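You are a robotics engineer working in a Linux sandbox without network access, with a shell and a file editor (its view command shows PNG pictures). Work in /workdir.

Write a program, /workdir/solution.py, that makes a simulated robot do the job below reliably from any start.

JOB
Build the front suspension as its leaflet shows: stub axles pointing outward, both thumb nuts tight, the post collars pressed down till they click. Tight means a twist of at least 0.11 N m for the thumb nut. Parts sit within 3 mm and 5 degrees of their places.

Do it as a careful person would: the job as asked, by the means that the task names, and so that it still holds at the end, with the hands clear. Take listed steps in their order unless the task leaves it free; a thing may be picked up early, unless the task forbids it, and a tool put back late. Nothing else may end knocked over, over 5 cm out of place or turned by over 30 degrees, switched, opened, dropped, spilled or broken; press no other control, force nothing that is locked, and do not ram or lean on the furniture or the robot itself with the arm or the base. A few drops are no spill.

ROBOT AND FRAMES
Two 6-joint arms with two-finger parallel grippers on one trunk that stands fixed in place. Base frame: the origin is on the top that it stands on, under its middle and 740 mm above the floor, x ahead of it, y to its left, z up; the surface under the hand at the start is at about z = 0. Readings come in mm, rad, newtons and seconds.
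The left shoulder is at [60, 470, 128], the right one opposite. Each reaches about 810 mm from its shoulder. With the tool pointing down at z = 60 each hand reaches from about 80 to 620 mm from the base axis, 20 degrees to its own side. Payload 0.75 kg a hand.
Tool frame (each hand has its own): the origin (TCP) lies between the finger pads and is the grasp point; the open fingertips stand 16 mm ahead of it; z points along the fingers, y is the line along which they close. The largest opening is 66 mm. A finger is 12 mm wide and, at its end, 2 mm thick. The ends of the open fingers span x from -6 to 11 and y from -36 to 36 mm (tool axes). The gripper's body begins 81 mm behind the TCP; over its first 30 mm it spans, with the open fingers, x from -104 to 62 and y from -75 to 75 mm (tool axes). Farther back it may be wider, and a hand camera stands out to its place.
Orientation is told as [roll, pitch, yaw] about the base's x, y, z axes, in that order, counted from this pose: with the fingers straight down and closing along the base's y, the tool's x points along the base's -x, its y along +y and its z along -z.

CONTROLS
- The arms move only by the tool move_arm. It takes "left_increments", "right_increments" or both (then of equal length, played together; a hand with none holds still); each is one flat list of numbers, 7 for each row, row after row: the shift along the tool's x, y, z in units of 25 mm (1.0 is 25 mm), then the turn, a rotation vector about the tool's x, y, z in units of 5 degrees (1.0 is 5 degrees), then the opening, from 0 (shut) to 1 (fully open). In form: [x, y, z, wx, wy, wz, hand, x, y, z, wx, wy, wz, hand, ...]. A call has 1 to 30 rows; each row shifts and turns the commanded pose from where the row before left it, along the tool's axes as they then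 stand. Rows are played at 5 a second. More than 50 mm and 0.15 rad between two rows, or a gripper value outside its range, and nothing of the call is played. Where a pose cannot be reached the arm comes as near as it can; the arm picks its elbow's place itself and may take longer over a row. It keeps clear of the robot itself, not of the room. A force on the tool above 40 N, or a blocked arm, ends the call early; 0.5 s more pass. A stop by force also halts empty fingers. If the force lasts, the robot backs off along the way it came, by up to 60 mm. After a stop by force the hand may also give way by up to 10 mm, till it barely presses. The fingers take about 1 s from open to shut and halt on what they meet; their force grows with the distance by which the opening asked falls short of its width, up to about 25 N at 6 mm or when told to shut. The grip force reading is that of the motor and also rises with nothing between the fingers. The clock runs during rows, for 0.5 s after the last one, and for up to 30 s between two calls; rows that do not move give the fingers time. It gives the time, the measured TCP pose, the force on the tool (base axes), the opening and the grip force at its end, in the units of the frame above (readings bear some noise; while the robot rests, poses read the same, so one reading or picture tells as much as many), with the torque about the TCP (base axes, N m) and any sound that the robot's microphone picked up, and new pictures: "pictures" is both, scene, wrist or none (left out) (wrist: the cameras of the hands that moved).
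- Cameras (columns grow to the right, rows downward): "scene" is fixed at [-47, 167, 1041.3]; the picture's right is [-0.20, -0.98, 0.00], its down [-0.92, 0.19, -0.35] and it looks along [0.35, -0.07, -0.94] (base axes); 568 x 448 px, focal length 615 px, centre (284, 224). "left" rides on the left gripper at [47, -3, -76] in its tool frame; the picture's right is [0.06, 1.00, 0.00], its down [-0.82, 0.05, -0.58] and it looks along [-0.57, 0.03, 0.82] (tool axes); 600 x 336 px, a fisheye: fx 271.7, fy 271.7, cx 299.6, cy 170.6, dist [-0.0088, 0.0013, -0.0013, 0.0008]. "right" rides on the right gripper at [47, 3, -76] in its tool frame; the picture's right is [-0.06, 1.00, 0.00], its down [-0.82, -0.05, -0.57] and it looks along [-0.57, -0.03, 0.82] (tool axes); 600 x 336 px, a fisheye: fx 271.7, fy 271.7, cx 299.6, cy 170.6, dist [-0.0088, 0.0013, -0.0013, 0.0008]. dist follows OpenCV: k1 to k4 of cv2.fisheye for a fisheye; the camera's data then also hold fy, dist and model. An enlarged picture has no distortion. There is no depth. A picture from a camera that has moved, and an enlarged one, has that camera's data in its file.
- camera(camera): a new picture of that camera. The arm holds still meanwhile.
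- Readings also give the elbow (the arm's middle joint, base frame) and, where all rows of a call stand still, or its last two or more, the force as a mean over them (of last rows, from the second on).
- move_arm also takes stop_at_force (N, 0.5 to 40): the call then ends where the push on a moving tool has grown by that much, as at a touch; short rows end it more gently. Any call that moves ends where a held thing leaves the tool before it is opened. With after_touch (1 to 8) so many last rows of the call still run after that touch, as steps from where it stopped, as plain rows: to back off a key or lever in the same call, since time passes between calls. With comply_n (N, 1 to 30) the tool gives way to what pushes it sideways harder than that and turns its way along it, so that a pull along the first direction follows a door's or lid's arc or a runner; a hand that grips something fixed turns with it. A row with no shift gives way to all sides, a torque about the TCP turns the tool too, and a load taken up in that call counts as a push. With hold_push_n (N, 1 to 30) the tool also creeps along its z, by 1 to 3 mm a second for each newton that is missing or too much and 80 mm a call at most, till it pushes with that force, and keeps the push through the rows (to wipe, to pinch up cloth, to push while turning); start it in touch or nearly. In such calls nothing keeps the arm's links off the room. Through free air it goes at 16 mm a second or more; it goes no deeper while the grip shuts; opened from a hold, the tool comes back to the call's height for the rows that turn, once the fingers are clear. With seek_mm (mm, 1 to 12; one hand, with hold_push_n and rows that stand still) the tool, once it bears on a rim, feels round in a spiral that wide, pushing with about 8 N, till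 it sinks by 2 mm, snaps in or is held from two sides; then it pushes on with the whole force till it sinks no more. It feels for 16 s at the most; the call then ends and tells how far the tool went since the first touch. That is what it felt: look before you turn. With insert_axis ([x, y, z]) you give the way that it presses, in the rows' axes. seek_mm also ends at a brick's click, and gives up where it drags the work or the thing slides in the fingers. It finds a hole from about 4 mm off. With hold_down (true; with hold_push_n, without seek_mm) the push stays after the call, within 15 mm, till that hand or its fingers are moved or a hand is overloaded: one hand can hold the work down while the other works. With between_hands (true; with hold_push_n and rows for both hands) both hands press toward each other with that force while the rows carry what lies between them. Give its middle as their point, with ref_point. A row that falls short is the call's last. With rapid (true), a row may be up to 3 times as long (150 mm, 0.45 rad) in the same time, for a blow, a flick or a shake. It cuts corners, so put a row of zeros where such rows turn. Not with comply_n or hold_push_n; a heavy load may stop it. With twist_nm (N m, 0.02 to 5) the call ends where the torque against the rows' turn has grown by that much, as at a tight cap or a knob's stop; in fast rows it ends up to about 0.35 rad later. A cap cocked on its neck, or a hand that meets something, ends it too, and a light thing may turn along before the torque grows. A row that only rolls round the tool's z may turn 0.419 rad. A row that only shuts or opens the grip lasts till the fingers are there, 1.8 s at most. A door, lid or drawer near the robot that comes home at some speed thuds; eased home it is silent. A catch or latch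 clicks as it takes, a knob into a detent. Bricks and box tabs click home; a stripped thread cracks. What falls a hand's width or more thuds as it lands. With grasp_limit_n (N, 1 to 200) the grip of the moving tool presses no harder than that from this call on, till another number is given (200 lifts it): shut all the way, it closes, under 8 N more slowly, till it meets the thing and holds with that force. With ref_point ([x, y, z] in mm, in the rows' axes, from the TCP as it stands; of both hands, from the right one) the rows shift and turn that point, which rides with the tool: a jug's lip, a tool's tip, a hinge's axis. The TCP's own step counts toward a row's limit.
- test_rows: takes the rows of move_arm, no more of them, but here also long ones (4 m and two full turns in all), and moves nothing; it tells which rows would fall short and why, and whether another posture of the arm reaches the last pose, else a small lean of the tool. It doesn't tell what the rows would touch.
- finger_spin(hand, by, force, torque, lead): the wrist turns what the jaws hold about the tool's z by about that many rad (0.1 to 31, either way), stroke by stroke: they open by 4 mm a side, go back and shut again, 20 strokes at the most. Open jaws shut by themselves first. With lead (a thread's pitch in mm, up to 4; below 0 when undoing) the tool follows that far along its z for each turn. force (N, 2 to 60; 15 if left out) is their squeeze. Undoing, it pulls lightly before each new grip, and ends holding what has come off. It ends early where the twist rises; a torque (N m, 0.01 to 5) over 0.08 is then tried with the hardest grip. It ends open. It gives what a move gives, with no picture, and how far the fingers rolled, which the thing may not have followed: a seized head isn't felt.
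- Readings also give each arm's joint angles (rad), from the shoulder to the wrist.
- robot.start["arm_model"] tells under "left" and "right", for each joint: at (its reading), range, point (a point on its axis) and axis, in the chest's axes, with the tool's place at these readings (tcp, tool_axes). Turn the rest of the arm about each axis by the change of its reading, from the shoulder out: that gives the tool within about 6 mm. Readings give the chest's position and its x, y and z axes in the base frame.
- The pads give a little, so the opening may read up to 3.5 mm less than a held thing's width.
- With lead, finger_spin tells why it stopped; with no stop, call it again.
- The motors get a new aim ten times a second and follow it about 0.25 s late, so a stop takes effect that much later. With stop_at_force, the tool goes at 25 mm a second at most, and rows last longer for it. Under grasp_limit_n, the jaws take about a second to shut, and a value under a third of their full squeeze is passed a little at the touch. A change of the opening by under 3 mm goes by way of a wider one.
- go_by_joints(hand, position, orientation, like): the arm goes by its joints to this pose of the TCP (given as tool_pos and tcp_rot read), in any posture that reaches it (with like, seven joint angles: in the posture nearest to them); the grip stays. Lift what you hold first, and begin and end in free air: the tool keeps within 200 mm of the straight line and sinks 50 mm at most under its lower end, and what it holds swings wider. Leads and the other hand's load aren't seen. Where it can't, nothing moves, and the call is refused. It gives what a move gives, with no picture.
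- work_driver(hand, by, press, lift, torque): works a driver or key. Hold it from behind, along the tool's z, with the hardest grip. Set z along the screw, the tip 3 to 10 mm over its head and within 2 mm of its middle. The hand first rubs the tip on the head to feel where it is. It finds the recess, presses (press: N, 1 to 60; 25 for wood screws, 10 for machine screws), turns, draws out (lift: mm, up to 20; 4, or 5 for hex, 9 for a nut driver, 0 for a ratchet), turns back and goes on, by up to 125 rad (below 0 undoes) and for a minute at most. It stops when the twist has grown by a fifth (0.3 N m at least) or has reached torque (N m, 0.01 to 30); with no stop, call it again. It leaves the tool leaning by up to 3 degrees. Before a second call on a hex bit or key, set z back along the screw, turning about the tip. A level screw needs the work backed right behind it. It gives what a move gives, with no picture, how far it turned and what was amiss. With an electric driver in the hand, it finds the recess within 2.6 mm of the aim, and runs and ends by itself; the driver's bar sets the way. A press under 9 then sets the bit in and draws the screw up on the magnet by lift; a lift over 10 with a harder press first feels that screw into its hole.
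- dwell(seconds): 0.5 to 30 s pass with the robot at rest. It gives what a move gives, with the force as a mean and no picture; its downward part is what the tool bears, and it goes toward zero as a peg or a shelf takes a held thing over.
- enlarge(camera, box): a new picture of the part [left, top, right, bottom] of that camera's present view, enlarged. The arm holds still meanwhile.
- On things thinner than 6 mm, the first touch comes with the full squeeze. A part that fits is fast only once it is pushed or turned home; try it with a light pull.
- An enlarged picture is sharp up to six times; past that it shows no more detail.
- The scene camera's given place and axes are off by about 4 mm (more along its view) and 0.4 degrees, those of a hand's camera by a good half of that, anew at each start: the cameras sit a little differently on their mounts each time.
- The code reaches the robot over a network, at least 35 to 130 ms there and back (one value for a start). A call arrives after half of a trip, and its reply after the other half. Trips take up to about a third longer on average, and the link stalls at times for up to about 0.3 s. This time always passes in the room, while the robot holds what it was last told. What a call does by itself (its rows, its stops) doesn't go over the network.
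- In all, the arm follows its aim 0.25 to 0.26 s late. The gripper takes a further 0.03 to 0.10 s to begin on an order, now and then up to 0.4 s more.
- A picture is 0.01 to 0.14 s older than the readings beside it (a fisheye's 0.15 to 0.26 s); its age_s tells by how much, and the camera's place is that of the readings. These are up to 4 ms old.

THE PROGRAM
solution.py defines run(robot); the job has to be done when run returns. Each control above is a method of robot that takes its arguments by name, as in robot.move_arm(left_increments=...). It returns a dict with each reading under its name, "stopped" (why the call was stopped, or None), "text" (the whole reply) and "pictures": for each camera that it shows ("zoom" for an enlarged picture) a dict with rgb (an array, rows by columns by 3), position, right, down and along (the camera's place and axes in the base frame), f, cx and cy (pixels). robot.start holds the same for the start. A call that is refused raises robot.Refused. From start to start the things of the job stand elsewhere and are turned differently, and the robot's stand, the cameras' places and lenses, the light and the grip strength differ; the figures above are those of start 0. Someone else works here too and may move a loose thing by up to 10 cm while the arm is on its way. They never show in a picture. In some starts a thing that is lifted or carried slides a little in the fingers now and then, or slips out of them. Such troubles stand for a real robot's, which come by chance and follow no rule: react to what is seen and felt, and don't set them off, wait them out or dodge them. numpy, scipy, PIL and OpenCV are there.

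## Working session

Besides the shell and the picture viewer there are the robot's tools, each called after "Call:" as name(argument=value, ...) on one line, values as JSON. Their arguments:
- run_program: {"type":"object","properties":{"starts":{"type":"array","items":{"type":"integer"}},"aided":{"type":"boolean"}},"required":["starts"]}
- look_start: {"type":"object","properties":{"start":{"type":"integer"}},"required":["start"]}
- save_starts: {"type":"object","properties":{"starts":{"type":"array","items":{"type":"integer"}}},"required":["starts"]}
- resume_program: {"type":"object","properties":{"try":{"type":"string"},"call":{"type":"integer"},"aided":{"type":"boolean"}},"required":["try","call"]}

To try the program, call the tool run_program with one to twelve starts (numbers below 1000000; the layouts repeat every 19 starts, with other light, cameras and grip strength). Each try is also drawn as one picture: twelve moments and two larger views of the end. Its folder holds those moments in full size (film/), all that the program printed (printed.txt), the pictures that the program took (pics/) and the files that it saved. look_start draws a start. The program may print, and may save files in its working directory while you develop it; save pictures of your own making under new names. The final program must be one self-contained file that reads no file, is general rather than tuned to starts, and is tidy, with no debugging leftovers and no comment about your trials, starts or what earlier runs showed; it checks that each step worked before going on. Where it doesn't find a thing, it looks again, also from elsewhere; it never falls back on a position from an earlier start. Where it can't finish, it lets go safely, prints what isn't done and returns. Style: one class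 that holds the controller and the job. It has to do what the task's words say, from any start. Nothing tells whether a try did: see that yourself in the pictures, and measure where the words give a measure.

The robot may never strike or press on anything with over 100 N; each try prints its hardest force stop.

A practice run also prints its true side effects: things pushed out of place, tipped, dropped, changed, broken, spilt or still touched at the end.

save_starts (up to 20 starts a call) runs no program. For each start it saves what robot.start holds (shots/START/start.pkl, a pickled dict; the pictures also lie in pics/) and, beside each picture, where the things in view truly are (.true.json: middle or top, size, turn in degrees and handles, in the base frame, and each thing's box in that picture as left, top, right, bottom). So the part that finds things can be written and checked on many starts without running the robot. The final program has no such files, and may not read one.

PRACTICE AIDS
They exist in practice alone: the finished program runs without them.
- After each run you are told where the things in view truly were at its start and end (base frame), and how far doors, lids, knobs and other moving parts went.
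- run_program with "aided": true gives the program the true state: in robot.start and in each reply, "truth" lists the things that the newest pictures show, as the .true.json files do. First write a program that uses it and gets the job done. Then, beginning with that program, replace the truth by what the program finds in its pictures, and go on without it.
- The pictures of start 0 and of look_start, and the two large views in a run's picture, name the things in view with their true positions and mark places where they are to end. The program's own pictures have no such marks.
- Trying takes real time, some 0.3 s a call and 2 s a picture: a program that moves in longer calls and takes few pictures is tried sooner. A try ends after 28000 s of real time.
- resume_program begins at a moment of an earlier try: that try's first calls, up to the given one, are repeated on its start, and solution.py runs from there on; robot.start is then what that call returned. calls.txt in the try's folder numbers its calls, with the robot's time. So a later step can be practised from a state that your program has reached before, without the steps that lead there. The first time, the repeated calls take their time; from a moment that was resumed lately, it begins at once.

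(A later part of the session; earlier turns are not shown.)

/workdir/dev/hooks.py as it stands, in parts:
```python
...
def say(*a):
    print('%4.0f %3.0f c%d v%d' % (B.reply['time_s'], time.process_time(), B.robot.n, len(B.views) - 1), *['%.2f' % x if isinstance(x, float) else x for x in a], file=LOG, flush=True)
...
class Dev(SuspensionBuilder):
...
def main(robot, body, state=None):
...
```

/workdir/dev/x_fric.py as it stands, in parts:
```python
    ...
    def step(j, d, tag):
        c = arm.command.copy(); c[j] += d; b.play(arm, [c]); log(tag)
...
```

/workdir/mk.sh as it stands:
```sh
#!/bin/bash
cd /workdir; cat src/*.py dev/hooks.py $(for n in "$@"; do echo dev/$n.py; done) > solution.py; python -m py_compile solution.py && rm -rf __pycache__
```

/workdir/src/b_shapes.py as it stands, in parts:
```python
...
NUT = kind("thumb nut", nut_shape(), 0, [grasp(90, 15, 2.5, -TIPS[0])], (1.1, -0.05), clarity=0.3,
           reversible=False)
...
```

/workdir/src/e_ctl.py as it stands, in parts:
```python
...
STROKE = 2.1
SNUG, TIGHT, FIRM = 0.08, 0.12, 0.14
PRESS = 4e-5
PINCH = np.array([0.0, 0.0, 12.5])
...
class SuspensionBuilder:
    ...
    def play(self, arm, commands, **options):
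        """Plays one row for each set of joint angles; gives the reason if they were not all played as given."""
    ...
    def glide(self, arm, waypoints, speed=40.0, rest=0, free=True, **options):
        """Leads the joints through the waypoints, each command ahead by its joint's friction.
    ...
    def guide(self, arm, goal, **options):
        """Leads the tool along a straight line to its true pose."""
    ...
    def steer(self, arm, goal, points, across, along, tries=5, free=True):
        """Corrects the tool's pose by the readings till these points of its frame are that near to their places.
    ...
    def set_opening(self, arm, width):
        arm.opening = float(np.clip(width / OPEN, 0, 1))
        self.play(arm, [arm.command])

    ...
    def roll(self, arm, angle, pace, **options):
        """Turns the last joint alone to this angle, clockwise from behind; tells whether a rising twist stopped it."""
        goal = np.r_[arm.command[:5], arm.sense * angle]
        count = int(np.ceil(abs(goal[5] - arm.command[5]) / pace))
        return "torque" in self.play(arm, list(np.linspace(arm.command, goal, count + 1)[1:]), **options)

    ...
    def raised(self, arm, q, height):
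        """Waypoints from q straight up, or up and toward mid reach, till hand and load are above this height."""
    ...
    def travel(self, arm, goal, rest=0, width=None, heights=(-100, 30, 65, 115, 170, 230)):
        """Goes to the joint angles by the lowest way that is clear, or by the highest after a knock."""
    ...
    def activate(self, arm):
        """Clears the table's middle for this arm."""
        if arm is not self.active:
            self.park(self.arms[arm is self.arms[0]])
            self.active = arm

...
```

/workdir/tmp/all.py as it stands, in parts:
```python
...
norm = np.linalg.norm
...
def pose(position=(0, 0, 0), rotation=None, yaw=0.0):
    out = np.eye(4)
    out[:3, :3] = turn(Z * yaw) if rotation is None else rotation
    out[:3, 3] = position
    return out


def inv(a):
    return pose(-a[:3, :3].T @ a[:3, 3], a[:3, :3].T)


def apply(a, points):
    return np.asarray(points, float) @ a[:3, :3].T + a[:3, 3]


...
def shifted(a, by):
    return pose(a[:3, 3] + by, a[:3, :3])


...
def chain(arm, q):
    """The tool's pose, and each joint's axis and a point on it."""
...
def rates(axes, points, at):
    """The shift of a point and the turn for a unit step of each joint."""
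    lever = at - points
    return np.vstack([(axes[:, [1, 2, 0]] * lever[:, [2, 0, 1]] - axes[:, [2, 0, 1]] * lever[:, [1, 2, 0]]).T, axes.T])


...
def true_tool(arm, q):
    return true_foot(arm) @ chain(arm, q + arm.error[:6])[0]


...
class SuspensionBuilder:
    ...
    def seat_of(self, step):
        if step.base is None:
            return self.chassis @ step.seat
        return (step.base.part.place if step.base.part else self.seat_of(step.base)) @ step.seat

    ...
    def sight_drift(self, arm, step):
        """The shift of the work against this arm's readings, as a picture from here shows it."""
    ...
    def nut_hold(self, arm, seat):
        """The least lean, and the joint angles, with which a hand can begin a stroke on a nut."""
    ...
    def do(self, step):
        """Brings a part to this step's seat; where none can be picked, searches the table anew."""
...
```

```bash
cd /workdir && cat src/f_find.py src/g_hold.py src/g_rescue.py; cat dev/x_torq.py; cat sm.py
```

```text
    # ------------------------------------------------------------ finding the parts

    def fixtures(self, camera):
        """The chassis with its parts and the furniture, in a camera's frame."""
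        built = [(part.kind.shape, part.place) for part in self.parts if part.fitted]
        return [(shape, inv(camera) @ place) for shape, place in [(CHASSIS, self.chassis), *built, *self.furniture()]]

    def outlooks(self, arm, span, yaw, cells):
        """Joint angles from which to look over the arm's side of the table, and the cells that each shows."""
        focal, centre, _ = arm.lens
        view = Record(f=focal * 0.93, centre=centre - SURVEY_FRAME[:2], size=np.array([240, 240]))
        fingers = fingers_at(inv(true_mount(arm)), OPEN)
        for x, y in product(range(30, 690, 85), range(10, 450, 85)):
            q = self.overlook(arm, np.array([x, y * np.sign(arm.points[1, 1]), 0.0]), span, yaw)
            if q is not None:
                back = inv(true_tool(arm, q) @ true_mount(arm))
                shown = [visible(view, apply(back, cells + [*corner, 0]), fingers) for corner in circle(40, count=5)]
                yield arm, q, np.all(shown, 0) & (norm(apply(back, cells), axis=1) < 1.3 * span)

    def survey(self, kinds, around=None):
        """Looks over the table till no part is missing, and from other sides while one of these kinds is."""
        cells = np.array([(x, y, 0.0) for x, y in product(range(-50, 620, 25), range(-400, 500, 25))])
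        cells = cells[np.all([distance(shape, place, cells + Z * 3) > 10 for shape, place in self.fixtures(np.eye(4))], 0)]
        for span, yaw in ((370, 0.0), (300, 0.8), (300, -0.8)):
            worth = np.exp(-norm(cells - (self.chassis[:3, 3] if around is None else around), axis=1)
                           / (300 if around is None else 60))
            choices = [choice for arm in self.arms for choice in self.outlooks(arm, span, yaw, cells)]
            while any(part.place is None for part in self.parts):
                arm, q, shown = max(choices, key=lambda c: worth @ c[2] / (3 + np.abs(c[1] - c[0].q).max()
                                                                           + (c[0] is not self.active)))
                if np.count_nonzero(worth * shown) < 4:
                    break
                worth[shown] = 0
                self.activate(arm)
                self.travel(arm, q, rest=3, width=OPEN)
                self.take_stock(self.look(arm, frame=SURVEY_FRAME))
            if not any(part.place is None and part.kind is kind for part in self.parts for kind in kinds):
                return

    def take_stock(self, view):
        """Strikes out the parts that are gone from their places in this picture and enters those that are new."""
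        camera = self.camera_of(view)
        others = view.fingers + self.fixtures(camera)
        groups = patches(view, camera, others)

        def in_view(kind, place):
            return visible(view, apply(inv(camera) @ place, kind.shape.cloud), others).mean() > 0.9

        def strip_off(part):
            own = [hidden_by(part.kind.shape, inv(camera) @ part.place, points, 4) for points in groups]
            groups[:] = [points[~mine] for points, mine in zip(groups, own)]
            return sum(map(np.sum, own))

        for part in self.loose():
            if strip_off(part) < 4 and in_view(part.kind, part.place):
                part.place = None
        while groups := sorted((points for points in groups if len(points) > 10), key=len):
            points = apply(camera, groups.pop())
            middle, radius = cv2.minEnclosingCircle(points[:, :2].astype(np.float32))
            found = [(*self.recognise(view, kind, middle, radius), kind) for kind in KINDS
                     if 0.6 * kind.radius < radius < kind.radius + 0.6 * kind.height + 8]
            quality, place, kind = max(found, key=lambda item: item[0], default=(0, None, None))
            if quality and in_view(kind, place):
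                rivals = [part for part in self.loose() if overlap(kind, place, part)]
                if any(part.quality > quality for part in rivals):
                    continue
                for part in rivals:
                    part.place = None
                for part in [part for part in self.parts if part.kind is kind and part.place is None][:1]:
                    part.place, part.quality, part.clear = place, quality, False
                    strip_off(part)
            elif radius > 25 and not quality:
                self.strays = np.unique(np.r_[self.strays, np.round(points / 10) * 10], axis=0)

    def recognise(self, view, kind, middle, radius):
        """How well a part of this kind, at any turn, explains the edges in this circle on the table, and its place."""
        camera = self.camera_of(view)
        guesses = [pose((*middle, 0), yaw=yaw) @ pose(-kind.middle) for yaw in rad(np.arange(0, kind.likeness or 1, 7.5))]
        fit = hunt(view, camera, kind.shape, guesses, STANDING, 6 + kind.height / 2 + max(0, radius - kind.radius))
        good = fit.quality > kind.clarity and looks_like(kind, tint_of(view, kind.shape, fit.place))
        return fit.quality * good, upright(camera @ fit.place)

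    def loose(self):
        """The parts that are known to lie on the table."""
        return [part for part in self.parts if part.place is not None and not part.fitted
                and all(part is not arm.held for arm in self.arms)]

    # ------------------------------------------------------------ choosing how to hold a part

    def strain(self, arm, hold, tool, rise, clutter):
        """How awkward it is to come down by the rise to this pose, and to shut and open the fingers there."""
        low = reach(arm, tool)
        high = None if low is None else reach(arm, shifted(tool, rise), low)
        room = -9 if high is None else self.room(tool, hold.width + hold.slack, clutter, fingers_at(tool, hold.width))
        if room < 0.8:
            return np.inf
        lean, margin = tilt_of(tool @ pose(rotation=DOWN)), 2.5 if tool[2, 3] > 38 else 6
        return max(0, margin - room) / 2 + max(0, 0.8 - high[2]) * 4 + max(0, abs(low[5]) - 1.6) + 6 * lean

    def easiest(self, arm, hold, place, rise, clutter, failures=()):
        """The least strain, and the tool's pose, for holding a part so at any of its like turns at this place."""
        def cost(tool):
            tried = sum(norm(turn_of(inv(failed) @ tool)) < 0.3 for failed in failures)
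            return self.strain(arm, hold, tool, rise, clutter) + hold.cost + 3 * tried
        tools = [place @ spin @ hold.tool for spin in turns_of(hold.kind, 20)]
        return min(((cost(tool), tool) for tool in tools), key=lambda item: item[0])

    def picks_of(self, part, grasps, leans, clutter):
        """The ways to take a part where it is, each with its arm, hold, tool pose and cost."""
        for lean, arm in product(leans, self.arms):
            for hold in holds_of(part.kind, grasps, lean):
                cost, tool = self.easiest(arm, hold, part.place, hold.clear, clutter, part.failures)
                yield Record(arm=arm, hold=hold, tool=tool, cost=cost, stop=None)

    def plan(self, part, step):
        """The first move of a part toward its seat: a pick, with a stop on the table if it needs another hold."""
        clutter = with_columns(self.clutter(skip=part))
        picks, fits = [], []
        for lean in LEANS:
            for pick in self.picks_of(part, part.kind.grasps, [lean], clutter):
                fit = Record(arm=pick.arm, hold=pick.hold, cost=np.inf)
                if pick.hold.cost == 0 and lean <= 16:
                    fit.cost = self.easiest(fit.arm, fit.hold, self.seat_of(step), Z * (step.entry + 6), clutter)[0]
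                picks.append(pick)
                fits.append(fit)
            pick, fit = min(zip(picks, fits), key=lambda pair: pair[0].cost + 2 * pair[1].cost)
            best = min(fit.cost for fit in fits)
            if pick.cost + 2 * fit.cost < 2.5 + lean / 2:
                break
        if pick.cost + 2 * fit.cost < min(pick.cost for pick in picks) + 2 * best + 6:
            return pick
        picks.sort(key=lambda pick: pick.cost)
        return self.plan_stop(part, clutter, product(picks[:4], [fit for fit in fits if fit.cost < best + 0.5][:3]))

    def freedom(self, spot, clutter):
        """How far round a spot the table is bare."""
        taken = np.r_[clutter[clutter[:, 2] < 8], self.strays]
        return min(norm((taken - spot)[:, :2], axis=1).min(),
                   *(distance(shape, place, spot[None])[0] for shape, place in self.furniture()))

    def plan_stop(self, part, clutter, pairs):
        """Finds a free place on the table where the first hold of one of the pairs can leave a part for the second."""
        kind, best = part.kind, None
        spots = [spot for spot in SPOTS if self.freedom(spot, clutter) > kind.radius + 16]
        for first, second in pairs:
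            def stretch(spot):
                return 20 * norm(spot - part.place[:3, 3]) + \
                    sum(max(abs(norm((spot - arm.points[1])[:2]) - 400), 60) ** 2 for arm in (first.arm, second.arm))
            for spot in sorted(spots, key=stretch)[:60:4] if first.cost < np.inf else []:
                for yaw in rad(np.arange(0, kind.likeness or 1, 30)):
                    place = pose(spot, yaw=yaw) @ pose(-kind.middle)
                    cost, tool = self.easiest(first.arm, first.hold, place, first.hold.clear, clutter)
                    if cost < np.inf:
                        cost += first.cost + self.easiest(second.arm, second.hold, place, second.hold.clear, clutter)[0]
                    if cost < (best.total if best else np.inf):
                        best = Record(**{**vars(first), "stop": tool, "total": cost})
                if best and best.total < 2 * first.cost + second.cost + 1.5:
                    return best
        return best

    def plan_clearing(self, part):
        """A move to a freer place for a part that the assembly would hem in before its turn comes; else None."""
        last = max(k for k, step in enumerate(self.steps) if step.kind is part.kind)
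        coming = [apply(self.seat_of(step), step.kind.shape.cloud) for step in self.steps[:last] if step.part is None]
        if not any(norm((points - part.place[:3, 3])[:, :2], axis=1).min() < 130 for points in coming):
            return None
        now = self.clutter(skip=part)
        now, later = with_columns(now), with_columns(np.concatenate([now, *coming]))
        cost = min(pick.cost for pick in self.picks_of(part, part.kind.grasps, LEANS[:2], later))
        if cost < 2:
            return None
        picks = sorted(self.picks_of(part, part.kind.grasps, LEANS, now), key=lambda pick: pick.cost)
        return self.plan_stop(part, later, zip(picks[:3], picks)) if picks[0].cost + 1.5 < cost else None

    def seat_of(self, step):
        if step.base is None:
            return self.chassis @ step.seat
        return (step.base.part.place if step.base.part else self.seat_of(step.base)) @ step.seat

    # ------------------------------------------------------------ getting back a part that fell

    def gaps(self, points):
        """The distances of the points from the table and from all that stands on it; below zero inside."""
        shapes = self.fixtures(np.eye(4)) + [(part.kind.shape, part.place) for part in self.loose()]
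        middle, radius = points.mean(0), norm(points - points.mean(0), axis=1).max()
        return np.min([points[:, 2]] + [distance(shape, place, points) for shape, place in shapes
                                        if norm(apply(place, shape.middle) - middle) < shape.radius + radius + 5], axis=0)

    def locate(self, kind, target):
        """Looks at a spot from several sides; gives the place of a part that lies near it in any attitude, or None."""
        sides = [(0, (20, 10, 30)), (1.2, (-5, 5, -15, 15)), (-1.2, (-5, 5, -15, 15)), (0, (-15, -5, 0))]
        tours = [(arm, [q for side in sides if (q := self.overlook(arm, target, 300, *side)) is not None])
                 for arm in self.arms]
        arm, tour = max(tours, key=lambda item: len(item[1]) - norm(item[0].points[1] - target) / 1000)
        if len(tour) < 2:
            return None
        self.activate(arm)
        views = []
        for q in tour:
            self.travel(arm, q, rest=3, width=OPEN)
            views.append(self.look(arm, frame=SURVEY_FRAME))
        return self.make_out(kind, target, views)

    def make_out(self, kind, target, views):
        """The place near the target at which a part that rests on something best explains these pictures, or None."""
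        known = [(CHASSIS, self.chassis)] + [(part.kind.shape, part.place) for part in self.parts if part.place is not None]
        for view in views:
            view.camera = self.camera_of(view)
            view.known, screens = (view.fingers + [(shape, inv(view.camera) @ place) for shape, place in shapes]
                                   for shapes in (known, self.furniture()))
            single_out(view, kind, screens)
        best = max(kind.clarity, 0.35), None
        for first in range(len(views[:3])):
            for quality, place in tumbled(views[first:] + views[:first], kind, target, 120):
                points = apply(place, kind.shape.cloud)
                if quality > best[0] and abs(self.gaps(points).min()) < 3.5 and hue_share(views, points) > 0.4 \
                        and not any(overlap(kind, place, part) for part in self.parts if part.place is not None):
                    best = quality, place
            self.note('located', kind.name, first, best[0], None if best[1] is None else (apply(best[1], kind.shape.middle), round(np.degrees(tilt_of(best[1])))))
            if best[0] > 0.55:
                break
        return best[1]

    def ways_out(self, points):
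        """Shifts that raise a part with these points, at once or after a step aside, with costs for grazing anything."""
        ways = []
        for lift, aside in product((5, 14), np.r_[[[0, 0]], *(circle(radius, count=8) for radius in (18, 36, 60))]):
            way = np.array([[0, 0, 3], [0, 0, lift], [*aside, lift], [*aside, 100]])
            shifts = np.concatenate([np.linspace(a, b, int(norm(b - a) / 4) + 2) for a, b in zip(way, way[1:])])
            gaps = self.gaps(np.concatenate([points + shift for shift in shifts])).reshape(len(shifts), -1).min(1)
            ways.append((np.maximum(0, np.minimum(shifts[:, 2] - 3, 4) - gaps).sum() / 3 + norm(aside) / 30, way[2:]))
        return sorted(ways, key=lambda way: way[0])

    def plan_righting(self, part, place):
        """A pinch that takes a part from where it fell, and the place at which it can then be set most upright."""
        clutter, exits = self.clutter(), self.ways_out(apply(place, part.kind.shape.cloud[::2]))[:8]
        moves = []
        for hold in pinches_of(part.kind, place):
            tool, width = place @ hold.tool, hold.width + hold.slack
            fingers = np.concatenate([apply(at, shape.corners) for shape, at in fingers_at(tool, width)])
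            if fingers[:, 2].min() < 0.2 or self.gaps(fingers).min() < 0.2:
                continue
            near = np.r_[clutter, apply(place, hold.rest)]
            cost, arm = min(((self.strain(arm, hold, tool, hold.clear, near), arm) for arm in self.arms),
                            key=lambda item: item[0])
            way_in = [hold.clear / 3, hold.clear * 2 / 3] + [hold.clear + Z * rise for rise in (0, 15, 30, 50)]
            if cost == np.inf or any(self.room(shifted(tool, by), width, near) < 0.8 for by in way_in):
                continue
            tried = sum(norm(turn_of(inv(failed) @ tool)) < 0.4 and norm((failed - tool)[:3, 3]) < 12
                        for failed in part.failures)
            for graze, (aside, up) in exits:
                shifts = [aside / 2, *np.linspace(aside, up, 6)]
                if all(self.room(shifted(tool, by), hold.width, clutter) > 0.8 for by in shifts):
                    layings = layings_of(hold)
                    moves.append(Record(arm=arm, hold=hold, tool=tool, layings=layings, aside=aside,
                                        cost=cost / 2 + hold.cost + graze + 3 * tried + layings[0][0]))
                    break
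        for move in sorted(moves, key=lambda move: move.cost)[:5]:
            move.stop = self.plan_laying(move, clutter)
            if move.stop is not None:
                return move
        return None

    def plan_laying(self, move, clutter):
        """The tool's pose for setting a pinched part down on bare table, where a hand can lean either way."""
        arm, hold = move.arm, move.hold
        spots = sorted(SPOTS, key=lambda spot: abs(norm((spot - arm.points[1])[:2]) - 400) / 4
                       - min(self.freedom(spot, clutter), hold.kind.radius + 60))
        choices = []
        for (cost, laying), spot, yaw in product(move.layings[:3], spots[:12:3], rad(np.arange(0, 360, 30))):
            tool = pose(yaw=yaw) @ laying
            tool = shifted(tool, (spot - apply(tool @ inv(hold.tool), hold.kind.shape.middle)) * [1, 1, 0])
            cost += self.strain(arm, hold, tool, Z * 20, clutter) / 2
            if cost < np.inf and tipped(hold.kind, tool @ inv(hold.tool)) > rad(70):
                cost += min(9, self.strain(arm, hold, hand_pose(spot + Z * 16, yaw, PITCHES[0]), Z * 20, clutter)) / 2
            choices.append((cost, tool))
        cost, tool = min(choices, key=lambda choice: choice[0])
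        return tool if cost < np.inf else None

    def set_right(self, part, move):
        """Lifts a part from where it fell and sets it down as planned; gives the spot where it then lies."""
        arm, hold = move.arm, move.hold
        self.activate(arm)
        part.failures.append(move.tool)
        with suppress(LookupError):
            self.travel(arm, reach(arm, shifted(move.tool, hold.clear), strict=False), rest=3,
                        width=hold.width + hold.slack, heights=(65, 115, 170))
            self.seize(arm, part, hold)
            for shift in (move.aside * Z, move.aside):
                self.guide(arm, shifted(move.tool, shift), speed=6, rest=1, free=False)
            self.glide(arm, self.raised(arm, arm.q, 100), speed=12, rest=2)
            self.put_down(arm, move.stop @ inv(hold.tool))
            return apply(move.stop, TIPS)
        spot = true_tool(arm, arm.q)[:3, 3]
        self.note('righting failed', spot)
        self.let_go(arm, 110)
        return spot

    def seek(self, part, spot):
        """The place of a lost part: near the spot, else upright anywhere, else fallen ever farther off."""
        part.place = None
        grid = sorted(product((110, 270, 430), range(-340, 440, 155)), key=lambda xy: norm(spot[:2] - xy))
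        for count, xy in enumerate([spot[:2], *grid]):
            place = self.locate(part.kind, np.array([*xy, 15.0]))
            if place is None and count == 4:
                self.survey([part.kind], spot)
                place, part.place = part.place, None
            if place is not None:
                return place
        raise RuntimeError(f"the {part.kind.name} was not found")

    def recover(self, part, step, spot):
        """Searches outward from a spot for a part that fell, and stands it upright where it can be picked."""
        kind, self.mishap = part.kind, True
        for _ in range(8):
            place = self.seek(part, spot)
            if tipped(kind, place) < rad(25 if kind is SPRING else 5) and abs(lowest([(kind.shape, place)])) < 2.5:
                middle = kind.shape.middle * [1, 1, 0]
                part.place = upright(pose(apply(place, kind.shape.middle), place[:3, :3]) @ pose(-middle))
                part.clear = False
                if self.plan(part, step):
                    return
                part.place = None
            move = self.plan_righting(part, place)
            self.note('righting', move and (move.arm.side, round(move.cost, 1), round(move.hold.width, 1), round(np.degrees(tilt_of(move.tool @ FLIP))), round(np.degrees(tipped(part.kind, move.stop @ inv(move.hold.tool)))), move.stop[:3, 3], move.aside))
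            if move is None:
                break
            part.place = place
            spot = self.set_right(part, move)
        part.place = None
        raise RuntimeError(f"the {kind.name} lies where or how it cannot be picked")

def nut_truth(b, arm, seat):
    r = b.robot.camera(camera=arm.side)
    L = [t for t in r['truth'] if t['name'] == 'thumb nut' and norm(np.array(t['centre'][:2]) - seat[:2, 3]) < 12]
    return (L[0]['yaw'], L[0]['centre'][2]) if L else None
def one(b, arm, seat, tool, angle, pace, tw, press=False, start=None):
    b.steer(arm, tool, PINCH[None], 1.0, 1.5, tries=4)
    b.set_opening(arm, 0)
    t, axes, points = chain(arm, arm.q)
    easy = np.r_[(arm.q - arm.band.mean(0))[:2], arm.command[2:5]]
    b.play(arm, [np.r_[easy - press * PRESS * rates(axes, points, t[:3, 3])[2, :5], arm.command[5]]] * 2)
    q0, t0 = arm.q[5], b.reply[arm.side + '_torque'][2]
    goal = np.r_[arm.command[:5], arm.command[5] + arm.sense * angle]
    count = int(np.ceil(angle / pace)); rows = []
    for arm.command in np.linspace(arm.command, goal, count + 1)[1:][:30]:
        aim = chain(arm, arm.command)[0]; step = twist_of(inv(arm.aim) @ aim)
        rows += [*step[:3] / 25, *step[3:] / rad(5), arm.opening]; arm.aim = aim
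    r = b.call('move_arm', **{arm.side + '_increments': [round(float(v), 7) for v in rows]}, **({'twist_nm': tw} if tw else {}))
    t1, lag, w, g = r[arm.side + '_torque'][2], arm.command[5] - arm.q[5], arm.width, r[arm.side + '_gripper_force']
    if r['stopped']: b.anchor(arm)
    b.play(arm, [np.r_[easy, arm.q[5]]] * 2)
    at = apply(inv(seat) @ true_tool(arm, arm.q), PINCH); dq = arm.q[5] - q0
    b.set_opening(arm, 28)
    say('WR', 'pace', pace, 'tw', '%.3f' % (tw or 0), 'stop', bool(r['stopped']), 'rolled %.2f T %.3f->%.3f lag %.4f' % (dq, t0, t1, lag), 'w', w, g, at, 'nut', nut_truth(b, arm, seat))
    b.roll(arm, -STROKE, 0.4)
    return bool(r['stopped'])
def tighten(self, step):
    b = self
    arm = min(self.arms, key=lambda arm: self.nut_hold(arm, self.seat_of(step))[0] + 0.2 * (arm is not self.active))
    q = self.nut_hold(arm, self.seat_of(step))[1]
    self.activate(arm)
    self.travel(arm, (self.raised(arm, q, step.seat[2, 3] + 24) or [q])[-1], rest=3, width=28)
    drift = self.sight_drift(arm, step)
    seat = self.dbg = drift @ self.seat_of(step)
    tool = true_tool(arm, self.nut_hold(arm, seat)[1])
    self.guide(arm, shifted(tool, Z * 14), speed=8, rest=2)
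    self.guide(arm, tool, speed=5, rest=2, free=False)
    for _ in range(8): one(b, arm, seat, tool, 4.19, 0.14, 0.06, True)
    for _ in range(12):
        if one(b, arm, seat, tool, 1.2, 0.04, 0.03, True): break
    for tw in (0.03, 0.05, 0.07, 0.09, 0.10, 0.11, 0.12, 0.13, 0.15, 0.17): one(b, arm, seat, tool, 0.6, 0.02, tw)
    for pace in (0.02, 0.05, 0.05, 0.1, 0.1, 0.2, 0.2, 0.4, 0.4): one(b, arm, seat, tool, 0.6, pace, None)
    self.glide(arm, self.raised(arm, arm.q, seat[2, 3] + step.entry + 8), speed=12, rest=3)
Dev.tighten = tighten
def body(b):
    b.do(next(s for s in b.steps if s.kind is NUT))
def run(robot): main(robot, body, '/workdir/runs/029_start73/st/466.pkl')
import sys,re
for run in sys.argv[1:]:
    L=open(run+'/log.txt').read().split('\n'); print('==',run)
    out=[];t0=0
    for l in L:
        if not l.strip(): continue
        w=l.split()
        if not w[0].isdigit(): print(l[:200]); continue
        t=int(w[0]); k=w[4]
        if k=='SAVED': out.append('| %d'%t)
        elif k=='plan': out.append(w[5][:2]+w[6][:2]+('>' if not l.endswith('None') else ''))
        elif k=='engage': out.append('e')
        elif k=='stroke': out.append(('s' if w[-2]=='0.08' else 'w') if l.endswith('False') else {'0.08':'S','0.12':'t'}.get(w[-2],'T'))
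        elif k=='off': out.append('o')
        elif k=='tighten': out.append('t'+w[5][0])
        elif k=='clearing': out.append('CLR')
        elif k=='LOST': out.append('LOST(%s)'%l.split("'")[1][4:])
        elif k=='surveyed;': out.append('srv%d%s'%(t,l.split('missing')[1].strip(' []')))
        elif k=='STOP' and 'torque grew' not in l: out.append('STOP(%s)'%('force' if 'limit' in l else 'left' if 'left the' in l else 'reach'))
        elif k=='SOUND': out.append('*'+l.split('heard: ')[1].split("'")[0])
        elif k=='grasp': out.append('g')
        elif k=='DROP': out.append('DROP')
        elif k=='located': out.append('loc'+w[-1].strip(')'))
        elif k=='righting': out.append('R(%s)'%' '.join(w[5:10]).replace('np.float64','').replace("'",'').replace('(','').replace(')','').replace(',',''))
        elif k=='END': out.append('END '+' '.join(w[5:]))
        elif k=='CRASH': out.append('CRASH')
    print(re.sub(r' (?=[eosSwtTg]\b)','',' '.join(out)))
```

```bash
cd /workdir && ls runs | tail -30 && grep -h WR runs/030_start73*/log.txt | cut -c1-200; for r in runs/033_*; do echo $r $(grep -h pinch $r/log.txt | awk '{print $NF}' | sort -n | awk '{a[NR]=$1} END{print a[int(NR/2)]}') $(ls $r/st | tr '\n' ' '); done
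```

```text
031_start82
031_start83
031_start84
031_start85
031_start86
031_start87
032_start88
032_start89
032_start90
032_start91
032_start92
032_start93
032_start94
032_start95
032_start96
032_start97
032_start98
032_start99
033_start100
033_start101
033_start102
033_start106
033_start107
033_start109
033_start111
033_start112
033_start114
033_start115
033_start116
033_start118
 847   4 c509 v5 WR pace 0.14 tw 0.060 stop False rolled -4.18 T 0.010->0.050 lag -0.0082 w 14.70 22.90 [1.14 0.26 6.13] nut (88.0, 92.0)
 867   4 c517 v5 WR pace 0.14 tw 0.060 stop False rolled -4.18 T 0.010->0.050 lag -0.0105 w 14.70 22.80 [0.95 0.2  7.25] nut (-152.0, 91.0)
 881   4 c524 v5 WR pace 0.14 tw 0.060 stop False rolled -4.18 T 0.000->0.030 lag -0.0100 w 14.70 23.20 [0.63 0.41 6.55] nut (-32.0, 91.0)
 900   4 c531 v5 WR pace 0.14 tw 0.060 stop False rolled -4.18 T 0.020->0.060 lag -0.0103 w 14.70 22.90 [0.89 0.43 6.57] nut (88.0, 90.0)
 918   4 c538 v5 WR pace 0.14 tw 0.060 stop False rolled -4.18 T 0.010->0.020 lag -0.0149 w 14.70 22.60 [0.66 0.43 6.86] nut (-152.0, 90.0)
 932   4 c545 v5 WR pace 0.14 tw 0.060 stop False rolled -4.19 T 0.010->0.000 lag -0.0080 w 14.70 23.00 [0.83 0.64 6.36] nut (-32.0, 89.0)
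 949   4 c552 v5 WR pace 0.14 tw 0.060 stop False rolled -4.18 T -0.010->0.050 lag -0.0157 w 14.70 22.40 [1.28 0.3  7.26] nut (90.0, 88.0)
 965   4 c560 v5 WR pace 0.14 tw 0.060 stop False rolled -4.18 T 0.000->0.040 lag -0.0092 w 14.70 22.90 [-0.4   0.5   8.04] nut (-150.0, 88.0)
 984   4 c568 v5 WR pace 0.04 tw 0.030 stop False rolled -1.19 T 0.020->0.020 lag -0.0111 w 14.70 23.30 [-0.    0.47  7.33] nut (142.0, 88.0)
1005   5 c577 v5 WR pace 0.04 tw 0.030 stop False rolled -1.19 T -0.010->0.030 lag -0.0107 w 14.70 22.90 [-1.17  0.56  7.95] nut (77.0, 88.0)
1023   5 c585 v5 WR pace 0.04 tw 0.030 stop False rolled -1.19 T -0.020->0.030 lag -0.0065 w 14.70 23.10 [-0.23  0.42  7.14] nut (16.0, 88.0)
1038   5 c594 v5 WR pace 0.04 tw 0.030 stop True rolled -0.60 T 0.000->-0.010 lag -0.6067 w 14.70 22.60 [-1.8  -0.37  8.73] nut (-9.0, 87.0)
1056   5 c603 v5 WR pace 0.02 tw 0.030 stop True rolled -0.45 T 0.030->-0.090 lag -0.1437 w 14.70 23.10 [-0.31  0.04  8.71] nut (-31.0, 87.0)
1071   5 c612 v5 WR pace 0.02 tw 0.050 stop True rolled -0.32 T 0.010->-0.050 lag -0.2804 w 14.70 22.60 [-0.29  0.07  9.23] nut (-48.0, 87.0)
1082   5 c623 v5 WR pace 0.02 tw 0.070 stop True rolled -0.03 T -0.030->-0.010 lag -0.5734 w 15.00 22.90 [0.01 0.26 9.54] nut (-50.0, 87.0)
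1101   5 c634 v5 WR pace 0.02 tw 0.090 stop True rolled -0.42 T 0.000->-0.060 lag -0.1804 w 14.70 22.90 [-2.21 -1.22  8.79] nut (-54.0, 87.0)
1112   5 c643 v5 WR pace 0.02 tw 0.100 stop True rolled -0.10 T 0.000->-0.030 lag -0.4954 w 15.00 22.80 [0.6  1.04 7.77] nut (-58.0, 87.0)
1129   6 c652 v5 WR pace 0.02 tw 0.110 stop False rolled -0.59 T 0.000->0.160 lag -0.0117 w 14.70 22.70 [-0.8  -0.09  8.63] nut (-65.0, 87.0)
1140   6 c660 v5 WR pace 0.02 tw 0.120 stop True rolled -0.17 T 0.010->-0.030 lag -0.4280 w 14.70 22.60 [-1.19 -0.95  9.5 ] nut (-66.0, 87.0)
1161   6 c670 v5 WR pace 0.02 tw 0.130 stop False rolled -0.60 T 0.000->0.100 lag -0.0082 w 14.40 22.70 [-4.05 -1.52  9.67] nut (-69.0, 87.0)
1176   6 c681 v5 WR pace 0.02 tw 0.150 stop True rolled -0.18 T -0.050->0.000 lag -0.4151 w 14.70 22.90 [-0.57 -0.21  8.02] nut (-70.0, 87.0)
1194   6 c689 v5 WR pace 0.02 tw 0.170 stop False rolled -0.58 T 0.000->0.160 lag -0.0128 w 14.10 22.90 [-4.14 -1.53 10.27] nut (-71.0, 87.0)
1208   6 c698 v5 WR pace 0.02 tw 0.000 stop False rolled -0.59 T -0.020->0.070 lag -0.0073 w 14.40 23.00 [-3.45 -1.08  8.5 ] nut (-73.0, 87.0)
1220   6 c707 v5 WR pace 0.05 tw 0.000 stop False rolled -0.58 T 0.000->0.110 lag -0.0140 w 14.40 23.00 [-3.28 -0.93  7.26] nut (-73.0, 87.0)
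1228   6 c714 v5 WR pace 0.05 tw 0.000 stop False rolled -0.59 T 0.020->0.050 lag -0.0025 w 14.70 22.80 [1.5  0.97 7.75] nut (-74.0, 87.0)
1236   6 c722 v5 WR pace 0.10 tw 0.000 stop False rolled -0.59 T -0.010->0.170 lag -0.0143 w 14.40 23.40 [-3.33 -1.12  9.48] nut (-74.0, 87.0)
1247   6 c731 v5 WR pace 0.10 tw 0.000 stop False rolled -0.59 T -0.050->0.080 lag -0.0089 w 15.00 23.20 [2.   1.26 6.7 ] nut (-74.0, 87.0)
1255   7 c739 v5 WR pace 0.20 tw 0.000 stop False rolled -0.59 T 0.030->0.110 lag -0.0104 w 13.80 22.50 [-4.26 -1.57  9.08] nut (-74.0, 87.0)
1262   7 c747 v5 WR pace 0.20 tw 0.000 stop False rolled -0.59 T -0.070->0.100 lag -0.0075 w 15.00 23.10 [1.2  0.88 7.55] nut (-74.0, 87.0)
1275   7 c758 v5 WR pace 0.40 tw 0.000 stop False rolled -0.58 T 0.050->0.140 lag -0.0153 w 14.40 22.50 [-3.58 -1.19  9.08] nut (-75.0, 87.0)
1287   7 c769 v5 WR pace 0.40 tw 0.000 stop False rolled -0.59 T 0.010->0.050 lag -0.0092 w 14.40 22.80 [-3.22 -0.89  7.49] nut (-76.0, 87.0)
runs/033_start100 26.00 1013.pkl 103.pkl 1043.pkl 1072.pkl 132.pkl 183.pkl 237.pkl 266.pkl 296.pkl 342.pkl 391.pkl 420.pkl 453.pkl 500.pkl 691.pkl 75.pkl 983.pkl
runs/033_start101 24.00 1078.pkl 1114.pkl 1140.pkl 1172.pkl 120.pkl 177.pkl 211.pkl 253.pkl 284.pkl 312.pkl 363.pkl 396.pkl 443.pkl 475.pkl 505.pkl 538.pkl 747.pkl
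runs/033_start102 22.90 1024.pkl 1049.pkl 140.pkl 172.pkl 222.pkl 251.pkl 302.pkl 368.pkl 403.pkl 462.pkl 492.pkl 522.pkl 553.pkl 69.pkl 766.pkl 963.pkl 997.pkl
runs/033_start106 21.90 141.pkl 172.pkl 200.pkl 260.pkl 291.pkl 331.pkl 364.pkl 402.pkl 434.pkl 488.pkl 518.pkl 672.pkl 838.pkl 874.pkl 90.pkl 901.pkl 929.pkl
runs/033_start107 30.00 101.pkl 136.pkl 189.pkl 220.pkl 281.pkl 319.pkl 357.pkl 393.pkl 422.pkl 474.pkl 525.pkl 678.pkl 71.pkl 829.pkl 857.pkl 890.pkl 919.pkl
runs/033_start109 33.00 136.pkl 164.pkl 192.pkl 241.pkl 282.pkl 319.pkl 343.pkl 371.pkl 421.pkl 458.pkl 490.pkl 657.pkl 79.pkl 804.pkl 835.pkl 863.pkl 890.pkl
runs/033_start111 33.00 1036.pkl 1063.pkl 111.pkl 139.pkl 205.pkl 233.pkl 258.pkl 290.pkl 323.pkl 357.pkl 384.pkl 417.pkl 468.pkl 608.pkl 72.pkl 771.pkl 800.pkl
runs/033_start112 23.00 100.pkl 128.pkl 158.pkl 189.pkl 217.pkl 243.pkl 293.pkl 340.pkl 401.pkl 443.pkl 474.pkl 630.pkl 69.pkl 809.pkl 839.pkl 868.pkl 900.pkl
runs/033_start114 32.90 130.pkl 163.pkl 191.pkl 238.pkl 264.pkl 294.pkl 330.pkl 364.pkl 394.pkl 424.pkl 472.pkl 615.pkl 751.pkl 76.pkl 781.pkl 834.pkl 862.pkl
runs/033_start115 33.00 118.pkl 151.pkl 183.pkl 220.pkl 251.pkl 282.pkl 319.pkl 371.pkl 402.pkl 434.pkl 462.pkl 601.pkl 741.pkl 774.pkl 79.pkl 807.pkl 836.pkl
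runs/033_start116 33.10 118.pkl 143.pkl 182.pkl 231.pkl 257.pkl 288.pkl 344.pkl 397.pkl 430.pkl 485.pkl 540.pkl 66.pkl 671.pkl 810.pkl 839.pkl 871.pkl 901.pkl
runs/033_start118 21.00 110.pkl 146.pkl 178.pkl 229.pkl 257.pkl 289.pkl 322.pkl 359.pkl 389.pkl 427.pkl 456.pkl 639.pkl 79.pkl 826.pkl 868.pkl 898.pkl 923.pkl
```

```bash
cd /workdir && python sm.py runs/033_start100 runs/033_start101 runs/033_start102 runs/033_start118 && grep -E "pinch|stroke|tighten" runs/033_start100/log.txt | cut -c1-110 | tail -110
```

```text
== runs/033_start100
srv176 | 176 riblge | 227 riblge | 275 lowig lowige | 354 lowigeeee | 438 lestge | 488 ristge | 536 kispgeg | 607 kispgeg | 678 upwige | 722 upwige | 771 crbrgeee | 841 thnugeee tlsssssssssSwTwwwTwwt | 1193 thnuge trsssssssssSwwwwwwwwwwwww trSwwwwwwwwttwt | 1685 fobuge | 1740 buplge | 1788 pocoge *snap | 1837 pocoge *snap
== runs/033_start101
srv287 | 287 CLR bupl>g riblge | 391 riblge | 452 lowigee | 518 lowige | 572 lestge | 618 rist>g ristge | 702 kispge | 754 kisp>g kispge | 834 upwige | 883 upwige | 929 crbrge | 980 thnu LOST(thumb nut is not where it was) srv1001 thnugee tlssssssssSwwwwwwwwtwtt | 1363 thnuge trsssssssssSwwwwwwww STOP(left)wwwww trSwwwwwwwwttt | 1911 fobuge | 1982 buplge | 2026 pocoge *snap | 2079 pocoge *snapgg
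== runs/033_start102
srv158 | 158 CLR lest>g CLR bupl>g riblge | 279 riblge | 329 lowi>g lowige | 415 lowige | 462 lest>g lestge | 550 ristgeeeeee | 642 kispge | 698 kisp>g kispge | 787 upwige | 833 upwige | 877 crbrge | 927 thnu LOST(thumb nut is not where it was) srv947 thnuge tlsssssssssSwwwwwwwwwttt | 1288 thnuge trsssssssssSwwwwwwwwttt | 1623 fobuge | 1681 buplge | 1721 pocoge *snap | 1761 pocoge *snap
== runs/033_start118
srv175 | 175 riblge | 228 ribl LOST(riser block is not where it was) srv243 riblge | 290 lowige | 346 lowi>g lowige | 431 lestge | 472 ristge | 526 kispge | 581 kispge | 634 upwige | 677 upwigee | 732 crbrge | 776 thnuge tlsssssssssSwwwwTwTwt | 1102 thnuge tlsssssssssSwwwwwwwwttt | 1417 fobugee | 1482 buplge | 1528 pocoge *snap | 1568 pocoge *snap
 938 109 c558 v99 pinch [0.55 1.01 7.54] 14.90 26.40
 950 109 c561 v99 stroke [-0.13  0.36  6.52] 4.20 14.90 0.08 False
 958 109 c566 v99 pinch [-0.06  0.11  8.44] 14.90 26.00
 971 109 c570 v99 stroke [0.12 0.24 8.05] 4.20 14.90 0.08 False
 978 109 c574 v99 pinch [-0.25 -0.39  7.14] 14.50 25.70
 989 109 c578 v99 stroke [1.16 0.45 5.72] 4.20 14.50 0.08 False
 997 109 c583 v99 pinch [-0.27 -0.27  8.75] 14.50 25.60
1008 109 c587 v99 stroke [0.59 0.23 7.35] 4.19 14.50 0.08 False
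1013 109 c590 v99 pinch [-0.48 -0.3   8.04] 14.50 25.50
1023 109 c593 v99 stroke [0.97 0.42 6.45] 4.20 14.50 0.08 False
1028 109 c596 v99 pinch [-0.24 -0.27  7.05] 14.50 25.60
1037 109 c599 v99 stroke [0.68 0.12 6.35] 4.20 14.50 0.08 False
1042 110 c602 v99 pinch [-0.72 -0.9   6.73] 14.50 26.00
1052 110 c605 v99 stroke [1.42 0.42 5.85] 4.19 14.50 0.08 False
1060 110 c610 v99 pinch [-0.27 -0.11  8.23] 14.90 26.10
1070 110 c614 v99 stroke [0.29 0.38 7.13] 4.18 14.90 0.08 False
1075 110 c617 v99 pinch [-0.15  0.17  8.73] 14.90 26.50
1079 110 c621 v99 stroke [-0.3  -0.24  7.72] 0.17 14.90 0.08 True
1082 110 c624 v99 pinch [0.42 1.03 8.45] 14.90 25.50
1090 110 c627 v99 stroke [-0.53 -0.1   9.03] 0.49 14.90 0.14 False
1095 110 c632 v99 pinch [1.3  2.24 6.36] 14.90 25.80
1102 110 c636 v99 stroke [2.21 2.53 6.46] 0.24 14.90 0.14 True
1107 110 c640 v99 pinch [-0.07 -0.    9.43] 14.90 25.80
1114 110 c643 v99 stroke [-2.73 -1.32 10.02] 0.50 14.50 0.14 False
1119 110 c647 v99 pinch [0.35 1.33 7.85] 14.90 26.60
1127 110 c650 v99 stroke [1.56 1.19 7.94] 0.49 14.90 0.14 False
1130 110 c653 v99 pinch [0.65 1.62 8.15] 14.90 26.30
1138 110 c656 v99 stroke [2.26 1.69 8.44] 0.49 14.90 0.14 False
1141 110 c659 v99 pinch [0.85 1.82 8.25] 14.90 25.70
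1149 110 c663 v99 stroke [1.45 1.7  8.14] 0.32 14.90 0.14 True
1154 110 c667 v99 pinch [0.25 1.2  8.84] 14.90 26.00
1162 110 c670 v99 stroke [0.61 0.86 9.92] 0.49 14.90 0.14 False
1167 110 c674 v99 pinch [0.65 1.82 7.45] 14.90 26.10
1175 110 c677 v99 stroke [3.55 2.68 7.54] 0.49 14.90 0.14 False
1181 110 c682 v99 pinch [0.74 1.39 7.24] 14.90 25.90
1188 111 c686 v99 stroke [2.15 2.29 7.54] 0.34 14.90 0.12 True
1248 116 c723 v106 tighten right 0.00
1253 116 c726 v106 pinch [-0.89  0.21  9.34] 14.90 26.40
1262 116 c730 v106 stroke [ 0.43 -0.45  7.49] 4.19 14.90 0.08 False
1271 116 c736 v106 pinch [ 0.06 -0.03  8.62] 14.90 26.20
1281 116 c740 v106 stroke [-0.02 -0.03  7.72] 4.19 14.90 0.08 False
1286 116 c743 v106 pinch [ 0.07 -0.25  8.52] 14.90 26.00
1294 116 c746 v106 stroke [0.06 0.28 7.94] 4.20 14.90 0.08 False
1300 116 c749 v106 pinch [ 0.57 -0.23  9.32] 14.90 25.30
1308 116 c752 v106 stroke [-0.22  0.39  8.63] 4.20 14.90 0.08 False
1316 116 c757 v106 pinch [ 0.16 -0.03  7.25] 14.90 26.20
1326 117 c761 v106 stroke [ 0.06 -0.02  6.35] 4.20 14.90 0.08 False
1331 117 c764 v106 pinch [0.19 0.07 7.13] 14.90 25.70
1340 117 c767 v106 stroke [-0.21  0.21  6.43] 4.20 14.90 0.08 False
1344 117 c770 v106 pinch [-0.61  0.15  7.33] 14.90 26.10
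1354 117 c773 v106 stroke [ 0.32 -0.62  6.3 ] 4.20 14.90 0.08 False
1359 117 c776 v106 pinch [-0.8   0.05  7.94] 14.90 26.00
1368 117 c779 v106 stroke [ 0.39 -0.45  7.12] 4.20 14.90 0.08 False
1373 117 c782 v106 pinch [-0.01 -0.2   7.73] 14.90 25.60
1382 117 c785 v106 stroke [0.11 0.12 7.02] 4.20 14.90 0.08 False
1388 117 c789 v106 pinch [-0.65 -0.05  7.57] 14.90 26.00
1394 117 c793 v106 stroke [-0.82  0.66  7.67] 0.65 14.90 0.08 True
1400 117 c798 v106 pinch [-1.13  0.05  8.76] 14.90 25.80
1408 117 c801 v106 stroke [-2.    1.06  9.27] 0.49 14.90 0.14 False
1412 117 c805 v106 pinch [-1.43 -0.05  8.16] 14.90 25.80
1420 117 c808 v106 stroke [-1.19  0.7   7.95] 0.49 14.90 0.14 False
1423 117 c811 v106 pinch [-1.54 -0.01  7.67] 14.90 26.60
1431 117 c814 v106 stroke [-1.2   0.79  7.95] 0.49 14.90 0.14 False
1434 117 c817 v106 pinch [-1.65  0.01  7.78] 14.90 26.40
1442 117 c820 v106 stroke [-1.18  0.62  7.84] 0.49 14.90 0.14 False
1446 117 c823 v106 pinch [-1.43 -0.    7.86] 14.90 26.10
1453 117 c826 v106 stroke [-1.9   1.33  8.07] 0.49 14.90 0.14 False
1456 117 c829 v106 pinch [-1.33 -0.1   7.96] 14.90 25.90
1464 117 c832 v106 stroke [-1.08  0.49  8.33] 0.49 14.90 0.14 False
1468 117 c835 v106 pinch [-1.   -0.09  6.73] 14.90 26.30
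1475 117 c838 v106 stroke [-1.9   1.13  7.26] 0.49 14.90 0.14 False
1478 117 c841 v106 pinch [-1.33 -0.01  7.66] 14.90 26.30
1486 118 c844 v106 stroke [-2.29  1.22  7.97] 0.48 14.90 0.14 False
1489 118 c847 v106 pinch [-1.23 -0.01  8.06] 14.90 26.60
1496 118 c850 v106 stroke [-1.51  0.83  8.47] 0.48 14.90 0.12 False
1499 118 c853 v106 pinch [-1.33  0.08  8.56] 14.90 26.20
1506 118 c856 v106 stroke [-1.88  0.64  8.75] 0.48 14.90 0.12 False
1509 118 c859 v106 pinch [-1.42  0.19  8.66] 14.90 26.40
1515 118 c862 v106 stroke [-1.7   0.75  8.26] 0.48 14.90 0.12 False
1518 118 c865 v106 pinch [-1.52  0.19  8.56] 14.90 26.00
1524 118 c868 v106 stroke [-1.59  0.85  8.66] 0.48 14.90 0.12 False
1527 118 c871 v106 pinch [-1.12 -0.07  8.65] 14.90 25.30
1534 118 c874 v106 stroke [-2.08  0.94  9.46] 0.48 14.90 0.12 False
1542 119 c882 v108 tighten right 0.00
1547 119 c885 v108 pinch [-0.15  0.19  6.97] 14.90 26.30
1552 119 c889 v108 stroke [-3.75  2.47  6.35] 0.53 14.90 0.08 True
1558 119 c894 v108 pinch [-2.3   0.29  6.64] 14.90 26.50
1564 119 c897 v108 stroke [-3.91  2.16  7.42] 0.49 14.90 0.14 False
1570 119 c902 v108 pinch [-1.13  0.14  8.78] 14.90 26.20
1576 119 c905 v108 stroke [-1.12  0.7   8.88] 0.49 14.90 0.14 False
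1583 119 c910 v108 pinch [-1.89 -0.07  8.22] 14.90 26.40
1589 119 c913 v108 stroke [-3.51  1.94  8.51] 0.50 14.90 0.14 False
1593 119 c916 v108 pinch [-1.86  0.25  7.8 ] 14.90 25.80
1599 119 c919 v108 stroke [-3.92  1.95  8.82] 0.49 14.90 0.14 False
1604 119 c923 v108 pinch [-0.76  0.19  8.09] 14.90 26.20
1610 119 c926 v108 stroke [-2.33  1.13  8.11] 0.49 14.90 0.14 False
1613 119 c929 v108 pinch [-2.09  0.09  8.42] 14.90 25.50
1619 119 c932 v108 stroke [-3.92  2.21  8.83] 0.49 14.90 0.14 False
1625 119 c937 v108 pinch [-0.44 -0.03  6.87] 14.90 25.90
1632 119 c940 v108 stroke [0.5  0.04 7.63] 0.50 14.50 0.14 False
1638 119 c945 v108 pinch [-1.08  0.2   7.31] 14.90 26.00
1644 119 c948 v108 stroke [-2.03  1.16  9.2 ] 0.49 14.90 0.14 False
1649 119 c952 v108 pinch [-1.87  0.02  8.4 ] 14.90 25.50
1653 119 c956 v108 stroke [-2.17  0.16  8.41] 0.07 14.90 0.12 True
1656 119 c959 v108 pinch [-2.4   0.13  9.24] 14.90 25.90
1660 119 c963 v108 stroke [-2.59  0.34  9.24] 0.08 14.90 0.12 True
1666 120 c968 v108 pinch [-0.66  0.08  9.19] 14.90 26.20
1672 120 c971 v108 stroke [-1.43  1.07  9.49] 0.49 14.90 0.12 False
1676 120 c974 v108 pinch [-1.76  0.08  9.  ] 14.90 25.90
1680 120 c978 v108 stroke [-2.08  0.26  9.02] 0.08 14.90 0.12 True
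```

```bash
cd /workdir && cat > dev/x_torq2.py <<'EOF'
def nut_truth(b, arm, seat):
    r = b.robot.camera(camera=arm.side)
    L = [t for t in r['truth'] if t['name'] == 'thumb nut' and norm(np.array(t['centre'][:2]) - seat[:2, 3]) < 12]
    return (L[0]['yaw'], L[0]['centre'][2]) if L else None
def one(b, arm, seat, tool, sweep, pace, tw, press=0.0, tag=''):
    b.steer(arm, tool, PINCH[None], 1.0, 1.5, tries=3)
    b.set_opening(arm, 0)
    t, axes, points = chain(arm, arm.q)
    easy = np.r_[(arm.q - arm.band.mean(0))[:2], arm.command[2:5]]
    at0 = apply(inv(seat) @ true_tool(arm, arm.q), PINCH); g = b.reply[arm.side + '_gripper_force']
    b.play(arm, [np.r_[easy - press * rates(axes, points, t[:3, 3])[2, :5], arm.command[5]]] * 2)
    q0, t0 = arm.q[5], b.reply[arm.side + '_torque'][2]
    reached = b.roll(arm, sweep - STROKE, pace, **({'twist_nm': tw} if tw else {}))
    t1, w, dq = b.reply[arm.side + '_torque'][2], arm.width, arm.q[5] - q0
    b.play(arm, [np.r_[easy, arm.q[5]]] * 2)
    at = apply(inv(seat) @ true_tool(arm, arm.q), PINCH)
    b.set_opening(arm, 28)
    say('WR', tag, 'tw', '%.3f' % (tw or 0), 'STOP' if reached else 'slip', 'rolled %3.0f T %.2f->%.2f' % (np.degrees(abs(dq)), t0, t1), 'w', w, g, at0, at, 'nut', nut_truth(b, arm, seat))
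    b.roll(arm, -STROKE, 0.4)
    return reached
count = [0]
def tighten(self, step):
    b = self
    arm = min(self.arms, key=lambda arm: self.nut_hold(arm, self.seat_of(step))[0] + 0.2 * (arm is not self.active))
    q = self.nut_hold(arm, self.seat_of(step))[1]
    self.activate(arm)
    self.travel(arm, (self.raised(arm, q, step.seat[2, 3] + 24) or [q])[-1], rest=3, width=28)
    drift = self.sight_drift(arm, step)
    seat = self.dbg = drift @ self.seat_of(step)
    tool = true_tool(arm, self.nut_hold(arm, seat)[1])
    self.guide(arm, shifted(tool, Z * 14), speed=8, rest=2)
    self.guide(arm, tool, speed=5, rest=2, free=False)
    say('ARM', arm.side)
    count[0] += 1
    if count[0] == 1:
        b.play(arm, [arm.command], grasp_limit_n=21)
        for _ in range(14):
            if one(b, arm, seat, tool, 2 * STROKE, 0.14, SNUG, PRESS, 'run'): break
        for tw in [FIRM] * 8 + [TIGHT] * 3: one(b, arm, seat, tool @ pose(-1.5 * X), 0.5, 0.04, tw, 0, 'std')
        for _ in range(4): one(b, arm, seat, shifted(tool, -Z * 2.5) @ pose(-1.5 * X), 0.5, 0.04, FIRM, 0, 'deep')
        for _ in range(3): one(b, arm, seat, tool @ pose(-3 * X), 0.5, 0.04, FIRM, 0, 'x-3')
        for _ in range(3): one(b, arm, seat, tool @ pose(1 * X), 0.5, 0.04, FIRM, 0, 'x+1')
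        b.play(arm, [arm.command], grasp_limit_n=200)
        for tw in (0.06, 0.08, 0.09, 0.10, 0.11, 0.12, 0.13, 0.14, 0.15, 0.16, 0.18, 0.2, 0.22): one(b, arm, seat, tool @ pose(-1.5 * X), 0.5, 0.02, tw, 0, 'strong')
    else:
        for _ in range(14):
            if one(b, arm, seat, tool, 2 * STROKE, 0.14, 0.05, PRESS, 'run'): break
        for tw in (0.03, 0.03, 0.04, 0.05, 0.06, 0.07, 0.08, 0.09, 0.10, 0.11, 0.12, 0.13, 0.14, 0.15, 0.16, 0.18, 0.2, 0.22, 0.25, 0.25): one(b, arm, seat, tool @ pose(-1.5 * X), 0.6, 0.02, tw, 0, 'strong')
    self.glide(arm, self.raised(arm, arm.q, seat[2, 3] + step.entry + 8), speed=12, rest=3)
Dev.tighten = tighten
def body(b):
    for s in b.steps:
        if s.kind is NUT: b.do(s)
def run(robot): main(robot, body, '/workdir/runs/033_start115/st/462.pkl')
EOF
./mk.sh x_torq2; sed -n '455,466p' runs/033_start115/calls.txt | cut -c1-150; grep -n "c462" runs/033_start115/log.txt
```

```text
455 789.8 s move_arm
456 791.4 s move_arm
457 793.6 s move_arm
458 794.5 s move_arm
459 795.5 s move_arm
460 797.5 s move_arm
461 798.5 s dwell
462 798.6 s enlarge
463 803.1 s move_arm
464 807.0 s move_arm
465 808.1 s dwell
466 808.2 s enlarge
157: 798 114 c462 v88 check cross brace 0.60 380.07 [-0.22  0.35  0.46 -0.23  0.14  0.24] [0.6 0.6] 0.52
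158: 798 114 c462 v88 SAVED
159: 798 114 c462 v88 plan thumb nut [229.37  38.84   0.  ] left 0.00 0.00 None
```

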